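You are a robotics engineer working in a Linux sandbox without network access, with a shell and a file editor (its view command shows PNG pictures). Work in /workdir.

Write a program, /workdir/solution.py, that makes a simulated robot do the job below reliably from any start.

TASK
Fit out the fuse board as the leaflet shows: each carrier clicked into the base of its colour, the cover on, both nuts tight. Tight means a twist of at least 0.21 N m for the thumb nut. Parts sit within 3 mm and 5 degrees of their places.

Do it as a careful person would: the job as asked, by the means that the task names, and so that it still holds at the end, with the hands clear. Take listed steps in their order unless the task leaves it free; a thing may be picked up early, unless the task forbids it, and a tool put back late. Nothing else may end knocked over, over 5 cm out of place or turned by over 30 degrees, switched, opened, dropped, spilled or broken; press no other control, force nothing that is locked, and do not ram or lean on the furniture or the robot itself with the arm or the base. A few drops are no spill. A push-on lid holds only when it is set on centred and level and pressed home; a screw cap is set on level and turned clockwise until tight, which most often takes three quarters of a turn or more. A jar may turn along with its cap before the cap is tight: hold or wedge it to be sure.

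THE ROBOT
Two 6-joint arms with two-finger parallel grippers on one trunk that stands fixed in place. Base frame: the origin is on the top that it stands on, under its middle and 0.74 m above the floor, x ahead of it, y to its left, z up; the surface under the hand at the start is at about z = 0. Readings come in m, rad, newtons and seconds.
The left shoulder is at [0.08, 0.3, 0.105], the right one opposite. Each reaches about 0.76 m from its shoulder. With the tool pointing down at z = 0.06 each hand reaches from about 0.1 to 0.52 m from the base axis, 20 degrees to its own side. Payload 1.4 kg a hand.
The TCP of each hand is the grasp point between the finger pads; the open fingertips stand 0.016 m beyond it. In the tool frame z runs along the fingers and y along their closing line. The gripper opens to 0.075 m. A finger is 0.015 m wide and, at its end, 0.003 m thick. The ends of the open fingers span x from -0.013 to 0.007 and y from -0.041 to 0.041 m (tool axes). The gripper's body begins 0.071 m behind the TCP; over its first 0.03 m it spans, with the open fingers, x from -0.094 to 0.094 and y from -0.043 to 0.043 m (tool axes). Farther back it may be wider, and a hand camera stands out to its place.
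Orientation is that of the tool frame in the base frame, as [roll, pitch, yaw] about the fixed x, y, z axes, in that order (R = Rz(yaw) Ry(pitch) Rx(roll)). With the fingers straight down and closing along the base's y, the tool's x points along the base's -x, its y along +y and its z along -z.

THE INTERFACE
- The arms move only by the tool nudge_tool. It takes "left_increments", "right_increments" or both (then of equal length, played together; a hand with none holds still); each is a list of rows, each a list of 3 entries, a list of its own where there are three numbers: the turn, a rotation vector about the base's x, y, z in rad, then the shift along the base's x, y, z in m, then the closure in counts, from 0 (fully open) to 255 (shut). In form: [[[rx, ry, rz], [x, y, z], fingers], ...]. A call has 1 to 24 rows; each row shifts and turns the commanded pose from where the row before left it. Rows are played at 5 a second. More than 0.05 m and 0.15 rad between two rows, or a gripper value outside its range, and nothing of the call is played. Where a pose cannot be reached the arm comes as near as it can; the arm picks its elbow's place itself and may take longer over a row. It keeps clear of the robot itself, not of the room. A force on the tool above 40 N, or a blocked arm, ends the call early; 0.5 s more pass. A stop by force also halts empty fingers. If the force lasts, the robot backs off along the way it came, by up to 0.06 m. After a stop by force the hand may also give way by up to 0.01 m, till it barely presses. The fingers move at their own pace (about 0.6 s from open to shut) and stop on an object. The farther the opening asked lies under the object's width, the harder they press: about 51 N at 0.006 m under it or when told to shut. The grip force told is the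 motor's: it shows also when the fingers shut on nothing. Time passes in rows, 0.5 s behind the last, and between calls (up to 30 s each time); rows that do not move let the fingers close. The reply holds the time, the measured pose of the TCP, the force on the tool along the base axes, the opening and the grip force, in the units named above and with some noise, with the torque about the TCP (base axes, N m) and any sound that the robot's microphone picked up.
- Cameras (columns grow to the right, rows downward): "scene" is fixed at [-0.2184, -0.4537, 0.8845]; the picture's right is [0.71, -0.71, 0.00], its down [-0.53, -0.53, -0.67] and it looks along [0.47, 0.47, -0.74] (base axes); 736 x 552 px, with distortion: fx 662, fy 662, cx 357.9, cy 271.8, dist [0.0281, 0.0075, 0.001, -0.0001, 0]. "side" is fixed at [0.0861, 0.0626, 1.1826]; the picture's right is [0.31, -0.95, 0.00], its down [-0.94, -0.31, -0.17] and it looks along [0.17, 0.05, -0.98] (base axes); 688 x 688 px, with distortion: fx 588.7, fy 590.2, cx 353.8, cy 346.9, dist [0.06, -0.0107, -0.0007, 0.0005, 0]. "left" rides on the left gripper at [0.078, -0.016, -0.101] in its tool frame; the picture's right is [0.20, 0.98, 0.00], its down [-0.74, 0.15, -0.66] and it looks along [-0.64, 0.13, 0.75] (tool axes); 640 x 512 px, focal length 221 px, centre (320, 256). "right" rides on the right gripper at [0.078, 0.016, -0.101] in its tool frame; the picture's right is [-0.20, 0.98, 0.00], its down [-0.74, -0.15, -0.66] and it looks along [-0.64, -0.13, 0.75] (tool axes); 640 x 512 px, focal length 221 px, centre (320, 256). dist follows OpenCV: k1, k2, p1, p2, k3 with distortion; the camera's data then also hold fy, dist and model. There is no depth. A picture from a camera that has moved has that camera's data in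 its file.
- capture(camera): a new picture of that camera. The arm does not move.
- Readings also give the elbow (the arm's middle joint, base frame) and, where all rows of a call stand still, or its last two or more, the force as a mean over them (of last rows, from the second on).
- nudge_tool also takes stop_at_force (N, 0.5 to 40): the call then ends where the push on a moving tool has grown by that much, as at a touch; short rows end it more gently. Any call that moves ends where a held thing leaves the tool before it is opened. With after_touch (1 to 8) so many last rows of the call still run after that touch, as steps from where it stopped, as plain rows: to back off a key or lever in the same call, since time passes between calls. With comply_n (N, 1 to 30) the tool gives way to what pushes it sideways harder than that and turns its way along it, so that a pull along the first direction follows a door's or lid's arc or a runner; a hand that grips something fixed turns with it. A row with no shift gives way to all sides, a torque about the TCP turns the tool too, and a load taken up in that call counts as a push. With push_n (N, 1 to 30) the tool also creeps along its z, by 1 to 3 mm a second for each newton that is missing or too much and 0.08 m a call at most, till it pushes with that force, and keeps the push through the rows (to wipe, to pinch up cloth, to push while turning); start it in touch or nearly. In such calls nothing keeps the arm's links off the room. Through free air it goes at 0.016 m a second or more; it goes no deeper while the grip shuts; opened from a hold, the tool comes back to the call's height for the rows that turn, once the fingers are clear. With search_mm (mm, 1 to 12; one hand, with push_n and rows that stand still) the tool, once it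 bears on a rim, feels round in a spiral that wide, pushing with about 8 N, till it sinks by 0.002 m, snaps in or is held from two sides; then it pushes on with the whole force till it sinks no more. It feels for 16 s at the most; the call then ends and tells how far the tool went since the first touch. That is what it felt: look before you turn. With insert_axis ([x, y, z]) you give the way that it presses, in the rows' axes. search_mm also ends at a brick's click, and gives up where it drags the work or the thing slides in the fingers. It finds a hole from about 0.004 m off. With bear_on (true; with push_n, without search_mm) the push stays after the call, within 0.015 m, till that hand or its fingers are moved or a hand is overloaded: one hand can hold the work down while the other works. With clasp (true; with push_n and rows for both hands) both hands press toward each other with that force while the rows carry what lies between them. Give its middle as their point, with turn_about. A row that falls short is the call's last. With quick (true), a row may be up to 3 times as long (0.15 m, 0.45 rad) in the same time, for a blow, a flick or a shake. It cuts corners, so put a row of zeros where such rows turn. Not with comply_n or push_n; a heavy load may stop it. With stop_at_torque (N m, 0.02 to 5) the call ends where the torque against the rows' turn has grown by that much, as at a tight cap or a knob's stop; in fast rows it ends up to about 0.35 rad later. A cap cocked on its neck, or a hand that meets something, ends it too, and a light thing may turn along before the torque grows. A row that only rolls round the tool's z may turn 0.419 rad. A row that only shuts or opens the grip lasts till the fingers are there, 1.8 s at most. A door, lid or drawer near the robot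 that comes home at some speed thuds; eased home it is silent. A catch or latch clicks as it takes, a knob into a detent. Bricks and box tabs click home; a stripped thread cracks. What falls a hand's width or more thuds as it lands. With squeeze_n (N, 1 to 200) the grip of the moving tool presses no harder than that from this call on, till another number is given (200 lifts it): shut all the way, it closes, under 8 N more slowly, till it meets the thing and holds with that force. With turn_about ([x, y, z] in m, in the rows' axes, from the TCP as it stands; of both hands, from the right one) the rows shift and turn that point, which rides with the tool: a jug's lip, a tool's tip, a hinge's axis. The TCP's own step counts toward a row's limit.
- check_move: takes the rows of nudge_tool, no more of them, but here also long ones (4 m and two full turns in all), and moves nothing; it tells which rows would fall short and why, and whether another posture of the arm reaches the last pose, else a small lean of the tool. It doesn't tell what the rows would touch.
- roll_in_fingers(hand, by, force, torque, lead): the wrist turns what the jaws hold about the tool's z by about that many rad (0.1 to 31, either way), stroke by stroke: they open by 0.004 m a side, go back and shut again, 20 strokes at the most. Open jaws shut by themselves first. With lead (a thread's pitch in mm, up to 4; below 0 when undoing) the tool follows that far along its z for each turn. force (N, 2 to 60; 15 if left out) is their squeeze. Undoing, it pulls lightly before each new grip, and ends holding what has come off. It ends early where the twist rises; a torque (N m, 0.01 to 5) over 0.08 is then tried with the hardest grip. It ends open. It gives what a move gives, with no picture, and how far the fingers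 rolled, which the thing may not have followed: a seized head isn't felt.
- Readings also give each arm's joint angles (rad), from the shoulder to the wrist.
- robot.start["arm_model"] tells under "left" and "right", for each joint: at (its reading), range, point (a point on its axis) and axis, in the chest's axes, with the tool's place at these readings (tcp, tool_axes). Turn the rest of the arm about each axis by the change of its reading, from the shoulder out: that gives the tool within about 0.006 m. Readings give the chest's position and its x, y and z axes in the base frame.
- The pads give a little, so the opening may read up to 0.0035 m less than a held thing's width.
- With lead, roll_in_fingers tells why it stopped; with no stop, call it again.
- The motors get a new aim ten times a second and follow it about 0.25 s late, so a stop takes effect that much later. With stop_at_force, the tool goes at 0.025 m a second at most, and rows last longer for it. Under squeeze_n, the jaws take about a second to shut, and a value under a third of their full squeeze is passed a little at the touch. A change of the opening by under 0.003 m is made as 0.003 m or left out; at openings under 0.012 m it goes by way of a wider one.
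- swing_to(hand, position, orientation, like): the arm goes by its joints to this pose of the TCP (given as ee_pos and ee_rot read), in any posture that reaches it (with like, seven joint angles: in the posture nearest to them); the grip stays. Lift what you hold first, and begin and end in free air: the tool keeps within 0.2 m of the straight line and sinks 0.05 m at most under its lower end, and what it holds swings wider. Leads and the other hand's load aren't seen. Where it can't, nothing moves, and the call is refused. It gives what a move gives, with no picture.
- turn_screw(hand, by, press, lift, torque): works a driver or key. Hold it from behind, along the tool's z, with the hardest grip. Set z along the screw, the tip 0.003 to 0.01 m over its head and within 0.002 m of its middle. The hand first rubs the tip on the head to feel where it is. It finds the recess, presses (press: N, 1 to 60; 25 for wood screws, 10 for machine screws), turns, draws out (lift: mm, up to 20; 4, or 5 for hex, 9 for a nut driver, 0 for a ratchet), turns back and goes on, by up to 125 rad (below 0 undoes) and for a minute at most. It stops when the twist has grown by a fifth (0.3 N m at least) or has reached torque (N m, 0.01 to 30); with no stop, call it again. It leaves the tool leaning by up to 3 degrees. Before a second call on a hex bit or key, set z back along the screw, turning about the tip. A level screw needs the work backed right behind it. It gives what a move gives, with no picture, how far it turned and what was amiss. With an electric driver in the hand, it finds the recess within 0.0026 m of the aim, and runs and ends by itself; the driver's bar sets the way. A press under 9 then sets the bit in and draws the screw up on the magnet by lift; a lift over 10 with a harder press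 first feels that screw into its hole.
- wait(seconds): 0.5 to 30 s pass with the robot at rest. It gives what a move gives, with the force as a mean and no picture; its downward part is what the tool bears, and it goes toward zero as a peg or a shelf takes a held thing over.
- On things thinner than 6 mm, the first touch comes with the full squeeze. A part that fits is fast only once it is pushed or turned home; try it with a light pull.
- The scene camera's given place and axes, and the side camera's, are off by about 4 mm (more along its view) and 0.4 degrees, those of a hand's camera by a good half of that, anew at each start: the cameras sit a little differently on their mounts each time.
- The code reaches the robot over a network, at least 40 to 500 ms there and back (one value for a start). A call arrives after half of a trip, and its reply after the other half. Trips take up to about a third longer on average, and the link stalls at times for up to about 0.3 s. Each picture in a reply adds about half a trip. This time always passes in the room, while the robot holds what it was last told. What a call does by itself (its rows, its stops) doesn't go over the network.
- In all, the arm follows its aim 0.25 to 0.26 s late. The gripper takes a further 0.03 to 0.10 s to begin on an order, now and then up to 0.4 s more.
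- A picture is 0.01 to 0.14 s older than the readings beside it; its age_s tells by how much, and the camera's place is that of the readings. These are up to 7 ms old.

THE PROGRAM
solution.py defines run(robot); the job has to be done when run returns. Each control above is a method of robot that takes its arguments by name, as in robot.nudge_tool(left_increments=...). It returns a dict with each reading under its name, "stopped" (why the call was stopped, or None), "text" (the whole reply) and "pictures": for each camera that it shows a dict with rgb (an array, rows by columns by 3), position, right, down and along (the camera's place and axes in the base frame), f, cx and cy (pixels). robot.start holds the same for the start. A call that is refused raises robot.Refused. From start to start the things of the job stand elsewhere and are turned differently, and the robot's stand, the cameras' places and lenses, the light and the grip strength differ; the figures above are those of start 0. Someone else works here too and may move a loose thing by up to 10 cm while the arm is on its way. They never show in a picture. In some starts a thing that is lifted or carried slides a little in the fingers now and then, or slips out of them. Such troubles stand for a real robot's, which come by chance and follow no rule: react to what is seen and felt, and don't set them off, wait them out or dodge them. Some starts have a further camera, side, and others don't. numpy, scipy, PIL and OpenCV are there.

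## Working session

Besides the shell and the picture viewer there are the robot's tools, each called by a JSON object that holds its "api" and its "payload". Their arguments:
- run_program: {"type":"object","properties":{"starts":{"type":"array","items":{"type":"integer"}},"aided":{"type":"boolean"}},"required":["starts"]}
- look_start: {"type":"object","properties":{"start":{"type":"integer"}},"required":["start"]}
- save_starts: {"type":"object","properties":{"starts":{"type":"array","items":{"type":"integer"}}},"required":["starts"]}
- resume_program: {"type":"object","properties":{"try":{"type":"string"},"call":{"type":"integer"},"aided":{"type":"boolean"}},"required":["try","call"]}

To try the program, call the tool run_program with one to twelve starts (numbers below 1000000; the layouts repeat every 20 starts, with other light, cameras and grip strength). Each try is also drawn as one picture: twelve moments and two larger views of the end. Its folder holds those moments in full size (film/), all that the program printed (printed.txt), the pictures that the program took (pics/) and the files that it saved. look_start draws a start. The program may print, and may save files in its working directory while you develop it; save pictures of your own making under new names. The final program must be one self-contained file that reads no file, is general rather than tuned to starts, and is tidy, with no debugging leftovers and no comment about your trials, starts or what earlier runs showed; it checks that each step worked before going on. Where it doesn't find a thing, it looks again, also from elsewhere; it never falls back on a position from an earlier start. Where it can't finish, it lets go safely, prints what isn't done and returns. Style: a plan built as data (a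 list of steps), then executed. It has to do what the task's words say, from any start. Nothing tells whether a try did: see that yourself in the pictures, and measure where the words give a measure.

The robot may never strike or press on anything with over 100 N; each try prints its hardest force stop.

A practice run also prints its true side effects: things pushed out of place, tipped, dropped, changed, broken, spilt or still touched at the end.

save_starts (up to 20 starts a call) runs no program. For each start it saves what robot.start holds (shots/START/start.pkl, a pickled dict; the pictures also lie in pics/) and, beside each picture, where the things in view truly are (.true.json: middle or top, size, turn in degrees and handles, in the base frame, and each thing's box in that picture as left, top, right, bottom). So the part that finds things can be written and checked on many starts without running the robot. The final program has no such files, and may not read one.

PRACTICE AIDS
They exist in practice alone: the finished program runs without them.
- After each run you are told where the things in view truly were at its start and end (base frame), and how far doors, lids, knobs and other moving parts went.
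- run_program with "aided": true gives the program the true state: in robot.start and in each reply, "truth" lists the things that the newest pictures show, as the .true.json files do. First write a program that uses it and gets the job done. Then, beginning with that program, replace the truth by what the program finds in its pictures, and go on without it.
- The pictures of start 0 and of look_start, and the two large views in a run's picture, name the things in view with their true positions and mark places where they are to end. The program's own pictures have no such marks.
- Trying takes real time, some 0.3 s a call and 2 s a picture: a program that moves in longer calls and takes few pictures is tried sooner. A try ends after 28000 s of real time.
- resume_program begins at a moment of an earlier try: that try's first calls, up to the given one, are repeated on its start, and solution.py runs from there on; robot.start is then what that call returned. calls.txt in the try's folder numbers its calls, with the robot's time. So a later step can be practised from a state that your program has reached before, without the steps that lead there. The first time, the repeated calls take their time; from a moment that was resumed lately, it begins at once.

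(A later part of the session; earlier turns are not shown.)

```bash
cd /workdir/dev && ls && wc -l src/*.py && cat src/a_geometry.py src/b_robot.py src/c_shapes.py
```

```text
a.txt
b.txt
build.sh
c.png
c1.png
c2.png
cal1.pkl
cal1.py
cal2.pkl
cal2.py
cal3.pkl
cal3.py
cal4.py
cal5.py
cal6.py
cal7.py
cal8.py
calposes.pkl
cols.json
crop.py
data.py
devhead.py
e1.py
e2.py
e3.py
ed.py
ef.py
fake.py
fing.py
fr.py
geo.py
ho.py
hyp.pkl
kin.py
kin0.py
lg.py
lib.py
m1.png
m2.png
mont.py
o.png
o0.png
o1.png
o2.png
p1.py
p2.py
p3.py
pd.sh
phead.py
plt.py
pv.py
s1.py
s2.py
s3.py
s4.py
sfm.py
spy.py
src
src_ctx2
src_ctx3
sv.py
sv_100.pkl
sv_102.pkl
sv_103.pkl
sv_105.pkl
sv_106.pkl
sv_107.pkl
sv_108.pkl
sv_110.pkl
sv_113.pkl
sv_115.pkl
t_b.py
t_big.py
t_cal.py
t_cal2.py
t_col.py
t_col2.py
t_col3.py
t_d.py
t_fr.py
t_fr2.py
t_fr3.py
t_fr4.py
t_geo.py
t_geo2.py
t_geo3.py
t_h.py
t_h2.py
t_h3.py
t_h4.py
t_k.py
t_kin.py
t_p.py
t_v.py
t_w.py
truth.py
xhead.py
  171 src/a_geometry.py
  144 src/b_robot.py
  222 src/c_shapes.py
  219 src/d_vision.py
   95 src/e_calibration.py
  165 src/f_arm.py
  156 src/g_finding.py
  152 src/h_world.py
  190 src/i_looking.py
  234 src/j_planning.py
  147 src/k_handling.py
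  111 src/l_fitting.py
   63 src/m_plan.py
   37 src/n_run.py
 2106 total
"""Fit out the fuse board: six bases, six carriers, the cover and two thumb nuts.

Poses are 4 x 4 matrices in the robot's base frame, in metres and radians. Most helpers take
whole arrays of poses or joint angles as well.
"""
import contextlib
import functools
import itertools
from dataclasses import dataclass, field, replace

import cv2
import numpy as np
from scipy.sparse.csgraph import dijkstra
from scipy.spatial.transform import Rotation

MM = 1e-3
DEG = np.pi / 180
norm = np.linalg.norm


# ---------------------------------------------------------------------------- poses

def shift(x=0.0, y=0.0, z=0.0):
    pose = np.zeros(np.broadcast(x, y, z).shape + (4, 4)) + np.eye(4)
    pose[..., 0, 3], pose[..., 1, 3], pose[..., 2, 3] = x, y, z
    return pose


def along(vector):
    return shift(*np.moveaxis(vector, -1, 0))


def turn(axis, angle):
    i, j = {'x': (1, 2), 'y': (2, 0), 'z': (0, 1)}[axis]
    pose = np.zeros(np.shape(angle) + (4, 4)) + np.eye(4)
    pose[..., i, i] = pose[..., j, j] = np.cos(angle)
    pose[..., j, i], pose[..., i, j] = np.sin(angle), -np.sin(angle)
    return pose


def twist(v):
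    """The pose for a shift v[:3] and a rotation vector v[3:]."""
    v = np.asarray(v, float)
    pose = along(v[..., :3])
    pose[..., :3, :3] = Rotation.from_rotvec(v[..., 3:].reshape(-1, 3)).as_matrix().reshape(v.shape[:-1] + (3, 3))
    return pose


def untwist(pose):
    return np.concatenate([pose[..., :3, 3], Rotation.from_matrix(pose[..., :3, :3]).as_rotvec()], -1)


def inv(pose):
    return np.linalg.inv(pose)


def put(pose, points):
    """Points of a thing's own frame, in the frame that its pose is given in."""
    points = np.asarray(points, float)
    turned = points @ np.swapaxes(pose[..., :3, :3], -1, -2)
    return turned + (pose[..., None, :3, 3] if points.ndim > 1 else pose[..., :3, 3])


def line(a, b, count):
    """So many poses on the straight way from a to b; the last one is b."""
    return a @ twist(np.arange(1, count + 1)[:, None] / count * untwist(inv(a) @ b))


def gap(a, b):
    """How far two poses lie apart: the distance and the angle."""
    v = untwist(inv(a) @ b)
    return norm(v[..., :3], axis=-1), norm(v[..., 3:], axis=-1)


def ramp(value, off, on):
    """0 at off, 1 at on, and level beyond them."""
    return np.clip((value - off) / (on - off), 0, 1)


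def first(offer):
    return offer[0]


def heading(pose):
    return np.arctan2(pose[1, 0], pose[0, 0])


def spread(xyz_mm, turns_deg):
    """How unsure a pose is along and about its own axes, as columns of one standard deviation."""
    sd = np.r_[np.broadcast_to(xyz_mm, 3) * MM, np.broadcast_to(turns_deg, 3) * DEG]
    return np.diag(sd)


def respread(columns, pose):
    """The same doubt, told for a frame that stands at this pose in the first one."""
    turns = columns[3:].T
    shifts = columns[:3].T + np.cross(turns, pose[:3, 3])
    return np.vstack([(shifts @ pose[:3, :3]).T, (turns @ pose[:3, :3]).T])


DOWN = turn('y', np.pi)


def tool_down(yaw=0.0, pitch=0.0):
    """Fingers down; with a pitch above zero they point outward and the camera sinks."""
    return turn('z', yaw) @ turn('y', -pitch) @ DOWN


# ---------------------------------------------------------------------------- solids
# A solid is six planes (outward normal, offset); a set of solids is an array of them.

NO_SOLIDS = np.zeros((0, 6, 4))
NO_BALLS = np.zeros((0, 4))


def box(xs, ys, zs):
    planes = np.zeros((1, 6, 4))
    for axis, (low, high) in enumerate((xs, ys, zs)):
        planes[0, 2 * axis, [axis, 3]] = -1, low
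        planes[0, 2 * axis + 1, [axis, 3]] = 1, -high
    return planes


def centred(*sizes):
    return [(-size / 2, size / 2) for size in sizes]


def join(*solids):
    return np.concatenate([NO_SOLIDS, *solids])


def moved(pose, solids):
    return solids @ inv(pose)


def grown(solids, by):
    return solids - np.array([0, 0, 0, by])


def distances(points, solids):
    """The distance of each point from the nearest solid, a little short near corners."""
    if not len(solids):
        return np.full(points.shape[:-1], np.inf)
    planes = np.swapaxes(solids, 0, 1).reshape(-1, 4)
    beyond = points @ planes[:, :3].T + planes[:, 3]
    return beyond.reshape(points.shape[:-1] + (6, -1)).max(-2).min(-1)


def clearance(balls, solids):
    """How near a set of balls (x, y, z, radius) comes to the solids."""
    return (distances(balls[..., :3], solids) - balls[..., 3]).min(-1)


def hidden(eye, points, solids):
    """Which of the points a solid hides from the eye."""
    outside = solids[..., :3] @ eye + solids[..., 3]
    rate = np.einsum('spk,nk->nsp', solids[..., :3], points - eye) + 1e-12
    crossing = -outside / rate
    enters = np.where(rate < 0, crossing, 0).max(2, initial=0)
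    leaves = np.where(rate > 0, crossing, 1).min(2, initial=1)
    return (enters < leaves).any(1)


def skin(xs, ys, zs, step):
    """Points on the faces of a box, at most a step apart."""
    ticks = [np.linspace(low, high, int(np.ceil((high - low) / step)) + 1) for low, high in (xs, ys, zs)]
    grid = np.stack(np.meshgrid(*ticks, indexing='ij'), -1)
    outer = np.ones(grid.shape[:3], bool)
    outer[1:-1, 1:-1, 1:-1] = False
    return grid[outer]


# ---------------------------------------------------------------------------- the robot's build

SIDES = {'left': 1, 'right': -1}
SHOULDER = np.array([0.06, 0.3, 0.105])
LINKS = [((0, 0, 0), 'z'), ((0.02, 0, 0), 'y'), ((0, 0, 0.264), 'y'), ((-0.06, 0, 0.245), 'y'),
         ((0, 0, 0.074), 'x'), ((0, 0, 0), 'z')]
WRIST_TO_TCP = np.array([0.044, 0, 0.1663])
LOWEST = np.array([-2.58, -1.535, 0.30, -1.535, -1.535, -2.059])
HIGHEST = np.array([2.58, 2.059, 3.054, 1.535, 1.535, 2.059])
MASSES = [(1, 1.4, (0, 0, 0.132)), (2, 0.95, (-0.055, 0, 0.12)), (3, 0.45, (-0.03, 0, 0.055)),
          (4, 0.35, (0, 0, 0)), (5, 0.8, (0.005, 0, 0.075))]
FULL_OPENING = 0.0752

# Cuts through a finger, from its tip back: z, the x of its back edge, its thickness.
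FINGER_CUTS = [(0.016, -0.007, 0.003), (0.0, -0.016, 0.005), (-0.025, -0.040, 0.014),
               (-0.050, -0.075, 0.024), (-0.071, -0.094, 0.026)]
FINGER_FRONT = 0.007
UPPER_ARM = box((-0.036, 0.036), (-0.042, 0.042), (-0.036, 0.30))
PALM = (-0.094, 0.012), (-0.043, 0.043), (-0.10, -0.071)


def link_poses(side, q):
    """The six links and, last, the tool."""
    pose, poses = shift(*SHOULDER * (1, side, 1)), []
    for (step, axis), angle in zip(LINKS, np.moveaxis(q, -1, 0)):
        pose = pose @ shift(*step) @ turn(axis, angle)
        poses.append(pose)
    return poses + [pose @ shift(*WRIST_TO_TCP)]


def tool_pose(side, q):
    return link_poses(side, q)[-1]


def joints_for(side, pose):
    """The joint angles for a tool pose; NaN where it is too far."""
    wrist = pose[..., :3, 3] - pose[..., :3, :3] @ WRIST_TO_TCP - SHOULDER * (1, side, 1)
    swing = np.arctan2(wrist[..., 1], wrist[..., 0])
    cos, sin = np.cos(swing)[..., None], np.sin(swing)[..., None]
    out = cos * pose[..., 0, :3] + sin * pose[..., 1, :3]
    across = cos * pose[..., 1, :3] - sin * pose[..., 0, :3]
    dip = np.arctan2(out[..., 2], pose[..., 2, 2]) % (2 * np.pi)
    hub = LINKS[4][0][2]
    ahead = np.hypot(wrist[..., 0], wrist[..., 1]) - LINKS[1][0][0] - hub * np.sin(dip)
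    up = wrist[..., 2] - hub * np.cos(dip)
    upper, fore = norm(LINKS[2][0]), norm(LINKS[3][0])
    with np.errstate(invalid='ignore'):
        bend = np.arccos((ahead ** 2 + up ** 2 - upper ** 2 - fore ** 2) / (2 * upper * fore))
    lift = np.arctan2(ahead, up) - np.arctan2(fore * np.sin(bend), upper + fore * np.cos(bend))
    elbow = bend + np.arctan2(-LINKS[3][0][0], LINKS[3][0][2])
    return np.stack([swing, lift, elbow, dip - lift - elbow, np.arcsin(np.clip(-across[..., 2], -1, 1)),
                     np.arctan2(across[..., 0], across[..., 1])], -1)


def posture(side, swing, reach, height, pitch):
    """Joint angles that hold the tool in the arm's own plane; a swing above zero is toward the other arm."""
    foot = shift(SHOULDER[0], side * SHOULDER[1]) @ turn('z', -side * swing)
    return joints_for(side, foot @ shift(reach, 0, height) @ tool_down(0, pitch))


def slack(q):
    """How far the joints are from their nearest limit, the stretched elbow counting less; below zero if out of reach."""
    return np.nan_to_num(np.minimum((q - LOWEST) * (1, 1, 0.4, 1, 1, 1), HIGHEST - q).min(-1), nan=-9)


def joint_torques(links, point, force):
    """The torque about each joint of a force at a point."""
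    axes = np.stack([link[..., :3, 'xyz'.index(axis)] for link, (_, axis) in zip(links, LINKS)])
    levers = point - np.stack(links[:6])[..., :3, 3]
    return np.moveaxis((axes * np.cross(levers, force)).sum(-1), 0, -1)


def weight_torques(side, q):
    links = link_poses(side, q)
    return sum(joint_torques(links, put(links[link], centre), (0, 0, -9.81 * mass)) * (np.arange(6) <= link)
               for link, mass, centre in MASSES)


def hand_solids(opening):
    """The fingers and the palm, in the tool frame."""
    solids = [box(*PALM)]
    for (z0, back0, thick0), (z1, back1, thick1) in zip(FINGER_CUTS, FINGER_CUTS[1:]):
        planes = box((0, FINGER_FRONT), (opening / 2, 0), (z1, z0))
        back, outer = (back1 - back0) / (z1 - z0), (thick1 - thick0) / (z1 - z0)
        planes[0, 0] = -1, 0, back, back0 - back * z0
        planes[0, 3] = 0, 1, -outer, outer * z0 - thick0 - opening / 2
        planes /= norm(planes[..., :3], axis=-1, keepdims=True)
        solids += [planes, planes * (1, -1, 1, 1)]
    return join(*solids)


def wrist_solids(side):
    """The camera and the wrist, in the tool frame."""
    return join(box((-0.01, 0.10), np.add((-0.02, 0.02), -0.016 * side), (-0.14, -0.088)),
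                box((-0.084, -0.004), (-0.04, 0.04), (-0.21, -0.10)))


@functools.cache
def hand_balls(side, opening_mm):
    """The hand as balls (x, y, z, radius) in the tool frame: fingers, palm, camera and wrist."""
    cuts, points = np.array(FINGER_CUTS)[::-1], []
    for z in (0.016, 0.011, 0.005, -0.002, -0.01, -0.02, -0.03, -0.042, -0.055, -0.07):
        back, thick = (np.interp(z, cuts[:, 0], cuts[:, k]) for k in (1, 2))
        for x in np.linspace(back, FINGER_FRONT, 2 + int((FINGER_FRONT - back) / 0.012)):
            points += [(x, sign * (opening_mm * MM / 2 + y), z, 0) for sign in (-1, 1) for y in (0, thick)]
    points += [(x, y, -0.088, 0.02) for x in np.linspace(-0.081, -0.001, 5) for y in np.linspace(-0.03, 0.03, 4)]
    points += [(x, -0.016 * side, -0.128 + 0.2 * x, 0.011) for x in (0.0, 0.02, 0.04, 0.06)]
    points += [(0.081, -0.016 * side, -0.106, 0.021)]
    points += [(-WRIST_TO_TCP[0], 0, z, 0.04) for z in (-0.115, -0.145, -0.175)]
    return np.array(points)


def put_balls(pose, balls):
    centres = put(pose, balls[..., :3])
    return np.concatenate([centres, np.broadcast_to(balls[..., 3:], centres.shape[:-1] + (1,))], -1)


def arm_balls(side, q):
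    """The arm from the shoulder to the wrist as balls in the base frame."""
    links = link_poses(side, q)
    balls = {1: [(0, 0, z, 0.045) for z in np.linspace(0.06, 0.264, 5)],
             2: [(-0.06, 0, z, 0.042) for z in np.linspace(0, 0.245, 6)],
             3: [(-0.03, 0, 0.06, 0.055)]}
    return np.concatenate([put_balls(links[k], np.array(balls[k])) for k in balls], -2)


def arm_solids(side, q, opening, seat):
    """The whole arm but for its foot, in the base frame."""
    links = link_poses(side, q)
    return join(moved(links[1], UPPER_ARM),
                moved(links[2], box((-0.10, -0.02), (-0.042, 0.042), (-0.04, 0.28))),
                moved(links[3], box((-0.08, 0.03), (-0.04, 0.04), (-0.03, 0.11))),
                moved(links[6] @ seat, join(hand_solids(opening), wrist_solids(side))))


def foot_solids(side):
    return moved(shift(SHOULDER[0], side * SHOULDER[1]),
                 join(box((-0.04, 0.04), (-0.10, 0.10), (0, 0.012)), box((-0.045, 0.05), (-0.048, 0.048), (0, 0.15))))


TABLE = box(*centred(4, 4), (-1, 0))
MAST = join(box(*centred(0.11, 0.11), (0, 0.07)),
            moved(shift(z=0.05) @ turn('y', -17 * DEG), box(*centred(0.06, 0.06), (0, 1.2))))

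# ---------------------------------------------------------------------------- shapes of the things

@dataclass
class Shape:
    """What a thing looks like.

    An edge is its two ends and the normals of the two faces that meet there. A spot is a point
    and a weight: above zero where the thing has its colour, below zero where it has not.
    """
    edges: np.ndarray
    solids: np.ndarray = field(default_factory=lambda: NO_SOLIDS)
    colour: str = None
    spots: np.ndarray = None

    def __add__(self, other):
        return replace(self, edges=np.concatenate([self.edges, other.edges]), solids=join(self.solids, other.solids))

    def coloured(self):
        return self.spots[self.spots[:, 3] > 0, :3]

    def middle(self):
        """The middle of its colour; for one in patches, of the nearest patch."""
        mean = self.coloured.mean(0)
        far = norm(self.coloured - mean, axis=1)
        return mean if far.min() < 0.012 else self.coloured[far.argmin()]

    def painted(self, colour, inside, outside=np.zeros((0, 3))):
        spots = np.r_[np.c_[inside, np.ones(len(inside))], np.c_[outside, -np.ones(len(outside))]]
        return replace(self, colour=colour, spots=spots)

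    def at(self, pose):
        edges = self.edges @ pose[:3, :3].T
        edges[:, :2] += pose[:3, 3]
        return Shape(edges, moved(pose, self.solids))


NO_SHAPE = Shape(np.zeros((0, 4, 3)))


def corners(xs, ys):
    return np.array([(xs[1], ys[0]), (xs[1], ys[1]), (xs[0], ys[1]), (xs[0], ys[0])])


def circle(radius, sides=16):
    angles = np.arange(sides) * 2 * np.pi / sides
    return radius * np.c_[np.cos(angles), np.sin(angles)]


def marking(outline, z):
    """An outline drawn on a face that looks up."""
    up = (0, 0, 1)
    return Shape(np.array([((*a, z), (*b, z), up, up) for a, b in zip(outline, np.roll(outline, -1, 0))]))


def stack(outlines, zs):
    """A convex body through anticlockwise outlines at these heights."""
    rings = np.array([np.c_[outline, np.full(len(outline), z)] for outline, z in zip(outlines, zs)])
    ends = np.roll(rings, -1, 1)
    walls = np.cross((ends - rings)[:-1], np.diff(rings, axis=0))
    walls /= norm(walls, axis=2, keepdims=True)
    up = np.zeros_like(rings[:1]) + (0, 0, 1)
    level = np.stack([rings, ends, np.r_[-up, walls], np.r_[walls, up]], 2)
    rising = np.stack([rings[:-1], rings[1:], walls, np.roll(walls, 1, 1)], 2)
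    inner = min(outlines, key=np.ptp) * (0.75 if len(rings[0]) > 8 else 1)
    return Shape(np.r_[level, rising].reshape(-1, 4, 3), box(*zip(inner.min(0), inner.max(0)), (zs[0], zs[-1])))


def prism(outline, zs):
    return stack([outline] * 2, zs)


def block(xs, ys, zs):
    return prism(corners(xs, ys), zs)


# Bases and carriers: x runs along them, z points up once they are fitted, the origin is in the body's middle.
BASE_SIZE = np.array([0.0516, 0.0217, 0.0239])
CARRIER_SIZE = np.array([0.0478, 0.0218, 0.023])
BLADE_SIZE = np.array([0.003, 0.0092, 0.0134])
BLADE_XS = (-0.014, 0.014)


def slots():
    return sum((marking(corners(*centred(0.003, 0.010)) + (x, 0), BASE_SIZE[2] / 2) for x in BLADE_XS), NO_SHAPE)


def blades():
    outline, top = corners(*centred(*BLADE_SIZE[:2])), -CARRIER_SIZE[2] / 2
    blade = stack([outline * (0.5, 1), outline], (top - BLADE_SIZE[2], top))
    return sum((blade.at(shift(x)) for x in BLADE_XS), NO_SHAPE)


def lettering(xs, z):
    """Strokes across a label."""
    return Shape(np.array([((x, -0.004, z), (x, 0.004, z), (0, 0, 1), (0, 0, 1)) for x in xs]))


def body_shape(colour, size=np.array([0.0498, 0.0226, 0.0226])):
    """A plain block; by default, what a base and a carrier have in common."""
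    return block(*centred(*size)).painted(colour, skin(*centred(*size - 0.006), 0.009))


def base_shape(colour):
    return body_shape(colour, BASE_SIZE) + slots()


def carrier_shape(colour):
    outline, top, bevel = corners(*centred(*CARRIER_SIZE[:2])), CARRIER_SIZE[2] / 2, 0.003
    body = stack([outline, outline, outline - bevel * np.sign(outline)], (-top, top - bevel, top))
    return replace(body_shape(colour, CARRIER_SIZE - 0.001), edges=body.edges) + blades()


NUT_RADIUS = 0.015
NUT_HEIGHT = 0.016


def nut_shape(colour):
    top = NUT_HEIGHT / 2
    shape = prism(circle(NUT_RADIUS), (-top, top)) + marking(circle(0.004, 10), top)
    ring, others = np.r_[circle(0.008, 8), circle(0.012, 12)], np.r_[circle(0.0005, 3), circle(0.021, 15)]
    return shape.painted(colour, np.c_[ring, np.full(20, top)], np.c_[others, np.full(18, top)])


# The cover and the holder: the origin is under the middle, x runs along the cover.
HOOD = (-0.1497, 0.1497), (-0.0366, 0.0366), (0, 0.046)
HANDLE = (-0.0295, 0.0295), (-0.0077, 0.0077), (0.046, 0.0636)
HOLE_X = 0.132


def cover_shape(colour):
    shape = block(*HANDLE) + marking(corners(*HOOD[:2]), HOOD[2][1])
    rim = block(*HOOD[:2], (0, 0.002))
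    shape += Shape(rim.edges[4:8], box(*HOOD))
    for x in (-HOLE_X, HOLE_X):
        shape += marking(circle(0.0043, 8) + (x, 0), HOOD[2][1])
    top = HANDLE[2][1], HANDLE[2][1]
    around = skin(*np.add(HANDLE[:2], (-0.016, 0.016)), (0.055, 0.055), 0.008)
    beside = distances(around, box(*HANDLE)) > 0.012
    return shape.painted(colour, skin(*np.add(HANDLE[:2], (0.003, -0.003)), top, 0.005), around[beside])


def holder_shape(colour):
    shape, top = block(*centred(0.14, 0.1495), (0, 0.02)), 0.02
    holes = list(itertools.product((-0.046, 0, 0.046), (-0.041, 0.041)))
    for hole in holes:
        shape += marking(corners(*centred(0.0122, 0.035)) + hole, top)
    inside = [(x, y + along, top) for x, y in holes for along in (-0.012, 0, 0.012)]
    outside = [(x + across, y, top) for x, y in holes for across in (-0.016, 0.016)] + [(x, 0, top) for x, _ in holes]
    return shape.painted(colour, np.array(inside), np.array(outside))


# The board: its origin is on the table, under the middle of the row of pockets.
COLOURS = ('red', 'white', 'yellow', 'green', 'black', 'blue')
POCKET_PITCH = 0.039
POCKET_SIZE = (0.0523, 0.0231)
POCKET_DEPTH = 0.010
PANEL_TOP = 0.041
PANEL = (-0.1022, 0.048), (-0.1597, 0.1597), (0.0115, PANEL_TOP)
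PLATE = (-0.1221, 0.0667), (-0.1795, 0.1795), (0, 0.0115)
LEGEND = (-0.0796, -0.0431), (-0.1251, 0.1251)
BAR = (-0.095, -0.0835), (-0.0595, 0.0595), (PANEL_TOP, 0.0483)
STUDS = shift(0.0007, 0.132), shift(0.0007, -0.132)
POST_TOP = 0.085
STUD_TOP = 0.106


def pocket_y(colour):
    return (2.5 - COLOURS.index(colour)) * POCKET_PITCH


def board_shape():
    shape = marking(corners(*LEGEND), PANEL_TOP + 0.001) + block(*PANEL) + block(*PLATE)
    shape.solids = join(shape.solids, box(*BAR))
    for colour in COLOURS:
        shape += marking(corners(*centred(*POCKET_SIZE)) + (0, pocket_y(colour)), PANEL_TOP)
    for stud in STUDS:
        shape += (prism(circle(0.007), (PANEL_TOP, POST_TOP)) + prism(circle(0.0028), (POST_TOP, STUD_TOP))).at(stud)
    level = PANEL_TOP, PANEL_TOP
    around = skin(np.add(LEGEND[0], (-0.016, 0.008)), np.add(LEGEND[1], (-0.02, 0.02)), level, 0.008)
    beside = distances(around, box(*LEGEND, (0, 1))) > 0.003
    return shape.painted('white', skin(*np.add(LEGEND, (0.003, -0.003)), level, 0.008), around[beside])



BOARD = board_shape()


def bench_solids():
    """What is kept clear of, in the board's frame: the leaflet, the cartons beside it and the bench's bounds."""
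    leaflet = moved(shift(0.088) @ turn('y', 28 * DEG), box((0, 0.3), (-0.192, 0.238), (-0.01, 0.315)))
    cartons = box((0.05, 0.3), (0.27, 0.62), (0, 0.092)), box((0.04, 0.3), (-0.63, -0.278), (0, 0.092))
    bounds = box((0.3, 1), (-1, 1), (0, 1)), box((-1, 1), (-1, -0.67), (0, 1)), box((-1, 1), (0.85, 1.5), (0, 1))
    return join(leaflet, *cartons, *bounds)


@dataclass(eq=False)
class Kind:
    """A kind of thing: its shape, the boxes that hold it, and the marks that tell it and its top from others."""
    name: str
    shape: callable
    boxes: list
    marks: Shape = None

    def __post_init__(self):
        self.shape = functools.cache(self.shape)
        self.solids = join(*[box(*bounds) for bounds in self.boxes])
        self.points = np.concatenate([skin(*bounds, max(0.012, bounds[0][1] / 8)) for bounds in self.boxes])

    def balls(self, pose):
        return np.c_[put(pose, self.points), np.zeros(len(self.points))]


BASE = Kind('base', base_shape, [centred(*BASE_SIZE)], slots() + slots() + lettering((-0.002, 0.002), BASE_SIZE[2] / 2))
CARRIER = Kind('carrier', carrier_shape, [centred(*CARRIER_SIZE), ((-0.0153, 0.0153), (-0.005, 0.005), (-0.0255, 0))],
               blades() + lettering(np.linspace(-0.014, 0.014, 6), CARRIER_SIZE[2] / 2))
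BODY = Kind('base or carrier', body_shape, [centred(0.0498, 0.0226, 0.0226)])
NUT = Kind('nut', nut_shape, [centred(1.8 * NUT_RADIUS, 1.8 * NUT_RADIUS, NUT_HEIGHT)])
COVER = Kind('cover', cover_shape, [HOOD, HANDLE])
HOLDER = Kind('holder', holder_shape, [centred(0.14, 0.15) + [(0, 0.02)]])
```

```bash
cd /workdir/dev && cat src/f_arm.py src/h_world.py
```

```text
# ---------------------------------------------------------------------------- moving an arm

class Trouble(Exception):
    """A step went wrong; it may be tried again."""


def read_pose(reply, name):
    pose = shift(*reply[f'{name}_ee_pos'])
    pose[:3, :3] = Rotation.from_euler('xyz', reply[f'{name}_ee_rot']).as_matrix()
    return pose


class Arm:
    """One arm. Goals are true poses; the aim is what the motors were last told, which friction keeps ahead."""
    BACKLASH = np.array([0.14, 0, 0, 0, 0.08, 0.06]) * DEG
    FRICTION = np.array([0.35, 0.58, 0.52, 0.55, 0.5, 0.36]) * DEG
    STICKING = 0.17 * DEG
    STIFFNESS = np.array([80, 80, 80, 10, 10, 10])

    def __init__(self, robot, name, calibration):
        self.robot, self.name, self.side, self.calibration = robot, name, SIDES[name], calibration
        self.reply = robot.start
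        self.aim, self.aim_known = read_pose(self.reply, name), False
        self.mount = inv(self.aim) @ camera_pose(robot.start['pictures'][name])
        self.q = joints_for(self.side, self.aim)
        self.parked = posture(self.side, -10 * DEG, 0.2, 0.2, 22 * DEG)
        self.told, self.drag, self.bias = np.array([self.q, np.zeros(6)]), np.zeros(6), np.zeros(6)
        self.closure = self.tries = 0
        self.load = self.hold = self.held_by = None
        self.heard = ''

    @property
    def pose(self):
        return self.calibration.hand(self.side, self.q)

    @property
    def opening(self):
        return self.reply[f'{self.name}_width']

    def solids(self, q=None):
        q = self.q if q is None else q
        offsets, seat = self.calibration.errors(self.side, q)
        return arm_solids(self.side, q + offsets, self.opening, seat)

    def load_balls(self):
        return self.load.kind.balls(self.hold) if self.load else NO_BALLS

    def call(self, control, **arguments):
        self.reply = getattr(self.robot, control)(**arguments)
        self.heard += self.reply['text']
        motors = joints_for(self.side, read_pose(self.reply, self.name))
        self.q = np.clip(self.q, motors - self.BACKLASH, motors + self.BACKLASH)
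        self.carry_load()
        return self.reply

    def carry_load(self):
        if self.load:
            self.load.pose = self.pose @ self.hold

    def find_aim(self):
        """After a stop the aim is only roughly known: set it anew, to where the hand is."""
        if not self.aim_known:
            try:
                here = read_pose(self.reply, self.name)
                self.call('swing_to', hand=self.name, position=list(self.reply[f'{self.name}_ee_pos']),
                          orientation=list(self.reply[f'{self.name}_ee_rot']),
                          like=list(self.reply[f'{self.name}_joint angles']))
                self.aim, self.aim_known = here, True
            except self.robot.Refused:
                pass

    def send(self, aims, **options):
        """Play these aims as rows; tells whether all of them were played."""
        rows, previous = [], self.aim
        for aim in aims:
            step = aim[:3, 3] - previous[:3, 3]
            spin = Rotation.from_matrix(aim[:3, :3] @ previous[:3, :3].T).as_rotvec()
            count = int(max(norm(step) / 0.048, norm(spin) / 0.145)) + 1
            rows += [[list(spin / count), list(step / count), self.closure]] * count
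            previous = aim
        for first in range(0, len(rows), 24):
            reply = self.call('nudge_tool', **{f'{self.name}_increments': rows[first:first + 24]}, **options)
            if reply['stopped'] or 'out of reach' in reply['text']:
                self.aim, self.aim_known = read_pose(reply, self.name), False
                return False
        self.aim = previous
        if 'push_n' in options or 'comply_n' in options:
            self.aim, self.aim_known = read_pose(self.reply, self.name), False
        return True

    def follow(self, path, leans=np.zeros((1, 6)), **options):
        """Go through these joint readings, each joint's aim ahead by its friction, and by its lean if it is to push."""
        if not np.isfinite(path).all():
            raise Trouble('a pose is out of reach')
        aims, self.told = [], np.array([path[-1], leans[-1]])
        for q, step in zip(path + leans, np.diff(path, axis=0, prepend=[self.q])):
            self.drag = np.clip(self.drag + step / self.STICKING, -1, 1)
            aims.append(np.clip(q + self.bias + self.drag * self.FRICTION, LOWEST - 0.1, HIGHEST + 0.02))
        return self.send(tool_pose(self.side, np.array(aims)), **options)

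    def straight_to(self, goal, pace):
        """The joint readings on a straight way, by so much a row at the most."""
        distance, angle = gap(self.pose, goal)
        return self.calibration.readings_for(self.side, line(self.pose, goal, int(max(distance, angle / 4) / pace) + 1))

    def run_free(self, path, **options):
        """Follow a path where nothing should be in the way, and learn from where it ends."""
        if not self.follow(path, **options):
            raise Trouble(f'the {self.name} hand was stopped')
        self.bias = np.clip(self.bias + 0.2 * (path[-1] - self.q), -DEG, DEG)

    def move(self, goal, pace=0.02, **options):
        self.run_free(self.straight_to(goal, pace), **options)

    def glide(self, goal):
        """Go to these joint readings by the joints, easing off and in."""
        tips = tool_pose(self.side, np.linspace(self.q, goal, 9))
        distance, angle = (steps.sum() for steps in gap(tips[:-1], tips[1:]))
        count = min(int(max(distance / 0.03, angle / 0.09, abs(goal - self.q).max() / 0.09)) + 2, 48)
        shares = (1 - np.cos(np.arange(1, count + 1) * np.pi / count)) / 2
        self.bias *= 0.3
        self.run_free(self.q + shares[:, None] * (goal - self.q))

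    def lift(self, height):
        """Go straight up, as far as that is within reach."""
        path = self.straight_to(shift(z=height) @ self.pose, 0.008)
        self.run_free(np.r_[[self.q], path[slack(path) > -0.02]])

    def settle(self, goal, within=1.2 * MM, tries=3):
        for _ in range(tries):
            distance, angle = gap(self.pose, goal)
            if distance < within and angle < 8 * within:
                break
            self.move(goal, pace=0.008)

    def press(self, stages, **options):
        """Use the soft joints as a spring. A stage is a pose, the force to push with, its point, and so many rows."""
        rows = [self.told]
        for goal, force, point, count in stages:
            q = self.calibration.readings_for(self.side, goal)
            links = link_poses(self.side, q)
            lean = joint_torques(links, put(links[-1] @ inv(goal), point), force) / self.STIFFNESS
            rows += list(np.linspace(rows[-1], (q, lean), count + 1)[1:])
        return self.follow(*np.swapaxes(rows[1:], 0, 1), **options)

    def relax(self):
        """Stop pushing, and stay."""
        self.find_aim()
        self.drag *= 0
        self.follow(np.array([self.q]))

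    def grip(self, opening, force=None):
        """Open to this width or, with a force, close on what lies between the fingers."""
        self.closure = int(np.clip(round(255 * (1 - opening / FULL_OPENING)), 0, 255))
        self.send([self.aim], squeeze_n=force or 200)

    def view_from(self, pose, opening, picture=None):
        """What the hand's camera takes in with the tool at this pose."""
        own_solids = moved(inv(self.mount), grown(hand_solids(opening), 2 * MM))
        return View(picture or self.robot.start['pictures'][self.name], pose @ self.mount, own_solids)

    def picture(self):
        return self.view_from(self.pose, self.opening, self.robot.capture(camera=self.name)['pictures'][self.name])



# ---------------------------------------------------------------------------- the bench as it is known

class World:
    """The arms, the board and the things that have been seen; it knows where there is room."""
    BEFORE_LOOKING = join(box((0.13, 1), (-1, 1), (0, 0.07)), box((0.52, 1), (-1, 1), (0, 1)))
    TRAVEL_ROOM = 0.025

    def __init__(self, robot):
        self.robot = robot
        self.calibration = Calibration()
        self.arms = [Arm(robot, name, self.calibration) for name in SIDES]
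        self.things, self.eyes, self.lost_at = [], [], []
        self.unseen = self.BEFORE_LOOKING[:1]
        self.random = np.random.default_rng(0)

    @property
    def board(self):
        return self.calibration.board()

    def other(self, arm):
        return self.arms[self.arms[0] is arm]

    def fixed_solids(self):
        if self.calibration.board_guess is None:
            return self.BEFORE_LOOKING
        return moved(self.board, join(BOARD.solids, bench_solids()))

    def thing_solids(self, without=()):
        return join(*[thing.solids for thing in self.things if thing not in without])

    def scenery(self, arm, without=()):
        """All that an arm could run into, but for the arms, its own load and the table."""
        return join(self.fixed_solids(), self.unseen, self.thing_solids([arm.load, *without]), MAST, foot_solids(-arm.side))

    def obstacles(self, arm, without=(), other_q=None):
        return join(self.scenery(arm, without), self.other(arm).solids(other_q))

    def screens(self, arm, without=()):
        """What may hide something from a hand's camera, but for the board and the hand itself."""
        other = self.other(arm)
        return join(moved(self.board, bench_solids()), self.thing_solids(without), MAST, foot_solids(1), foot_solids(-1),
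                    grown(other.solids(), -0.002))

    def resting_places(self):
        """Points on the bench and on the holder where a loose thing may lie."""
        bench = grid((-0.02, 0.75), self.board[1, 3] + np.array([-0.64, 0.64]), 0.005)
        bench = bench[distances(put(inv(self.board), bench), box(*PANEL[:2], (-1, 1))) > 0]
        on_holder = [put(thing.pose, grid(*HOLDER.boxes[0][:2], 0.005) + (0, 0, HOLDER.boxes[0][2][1]))
                     for thing in self.things if thing.kind is HOLDER]
        return np.concatenate([bench, *on_holder])

    def notice(self, view, screens):
        """Bring the list of things up to date with a picture: the big ones first, as they hide small ones."""
        eye = view.pose[:3, 3]
        self.eyes.append(eye)
        for wanted in ([(HOLDER, 'dark'), (COVER, 'cream')], [(NUT, 'brass')] + [(BODY, colour) for colour in COLOURS]):
            sought = [thing for thing in self.things if thing.loose and thing.colour in [colour for _, colour in wanted]]
            firm = [thing.solids for thing in self.things
                    if not thing.loose or thing.kind in (HOLDER, COVER) and thing not in sought]
            solids = join(screens, moved(self.board, BOARD.solids), *firm)
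            places = self.resting_places()
            seen = [self.enter(sighting, view, solids)
                    for sighting in sightings(view, wanted, places[norm(places - eye, axis=1) < 0.6], solids)]
            for thing in sought:
                if thing not in seen and thing in self.things:
                    self.miss(thing, view, join(solids, self.thing_solids([thing])))

    def enter(self, sighting, view, solids):
        """List a sighting, as a thing that is known already or as a new one."""
        single = sighting.kind in (COVER, HOLDER)
        rivals = [thing for thing in self.things if thing.loose and (
            thing.kind is sighting.kind if single else norm(thing.middle - sighting.middle) < 0.028)]
        thing = next((thing for thing in rivals if thing.colour == sighting.colour), sighting)
        thing.seen_at(sighting.pose, view, solids)
        if thing is sighting and any(rival.clarity > thing.clarity for rival in rivals):
            return None
        self.things = [thing] + [other for other in self.things if other not in rivals and not (
            single and other.loose and hidden(other.eye, other.middle[None], thing.solids)[0])]
        return thing

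    def miss(self, thing, view, solids):
        """A picture that should show a thing does not: strike it out if its colour is gone too, else doubt it."""
        clarity = thing.clarity_in(view, solids)
        around = thing.middle + np.c_[circle(0.03, 8), np.zeros(8)]
        if clarity > min(0.5, 0.7 * thing.clarity) and view.shows(around).all():
            thing.clarity *= 0.7
            if thing.fit_in(view, solids, 4, 2, 1, 4).colour < 0.3 or thing.clarity < 0.2:
                self.things.remove(thing)

    def lose(self, thing):
        """Strike out a thing that is gone, and note where to look for it first."""
        if thing in self.things:
            self.things.remove(thing)
        self.lost_at = [thing.middle * (1, 1, 0) + (0, 0, 0.03)] * 3

    def room(self, arm, q, solids, opening, load=NO_BALLS):
        """How near the arm, its hand and the balls of a load come to anything, at these joint readings."""
        offsets, seat = self.calibration.errors(arm.side, q)
        links = link_poses(arm.side, q + offsets)
        hand = put_balls(links[-1] @ seat, np.r_[hand_balls(arm.side, round(opening / MM)), load])
        balls = np.concatenate([hand, arm_balls(arm.side, q + offsets)], -2)
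        return np.minimum.reduce([clearance(balls, join(solids, TABLE)), clearance(hand, foot_solids(arm.side)),
                                  clearance(put_balls(inv(links[1]), hand), UPPER_ARM)])

    def route(self, arm, goal, solids, load):
        """Postures to pass on the way to these joint readings: the shortest free way among random ones."""
        def room(q):
            return self.room(arm, q, solids, arm.opening, load)

        def free(a, b):
            path = np.linspace(a, b, int(abs(b - a).max() / 0.04) + 3)
            tips = tool_pose(arm.side, path)[:, :3, 3]
            needed = [end_room - MM + 0.25 * norm(tips - tip, axis=1) for end_room, tip in zip(end_rooms, end_tips)]
            return (room(path) >= np.minimum(np.minimum(*needed), self.TRAVEL_ROOM)).all()

        ends = np.array([arm.q, goal])
        end_rooms, end_tips = room(ends), tool_pose(arm.side, ends)[:, :3, 3]
        if free(*ends):
            return [goal]
        rises = shift(z=np.array([[0.025], [0.05], [0.08], [0.12]]))
        raised = joints_for(arm.side, rises @ tool_pose(arm.side, np.linspace(*ends, 4))).reshape(-1, 6)
        scattered = self.random.uniform(ends.min(0), ends.max(0), (80, 6)) + self.random.normal(0, 0.25, (80, 6))
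        scattered[::2, 1:4] = self.random.normal((-0.1, 1.6, 1.1), 0.25, (40, 3))
        stops = np.r_[raised, scattered]
        stops = stops[slack(stops) > 0.03]
        stops = np.r_[ends, stops[room(stops) > 0.6 * self.TRAVEL_ROOM]]
        places = np.c_[stops, 8 * tool_pose(arm.side, stops)[:, :3, 3]]
        cost, checked = norm(places[:, None] - places, axis=2) + 0.5, set()
        for _ in range(150):
            way, before = [0], dijkstra(cost, indices=1, return_predecessors=True)[1]
            while way[-1] != 1 and before[way[-1]] >= 0:
                way.append(before[way[-1]])
            if way[-1] != 1:
                break
            for leg in zip(way, way[1:]):
                if leg not in checked and not free(*stops[list(leg)]):
                    cost[leg] = cost[leg[::-1]] = np.inf
                    break
                checked.add(leg)
            else:
                return stops[way[1:]]
        raise Trouble('there is no free way')

    def travel(self, arm, goal):
        """Take an arm, and what it holds, through free air to these joint readings."""
        if slack(goal) < -0.02:
            raise Trouble('a pose is out of reach')
        arm.find_aim()
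        for stop in self.route(arm, goal, self.obstacles(arm), arm.load_balls()):
            arm.glide(stop)
```

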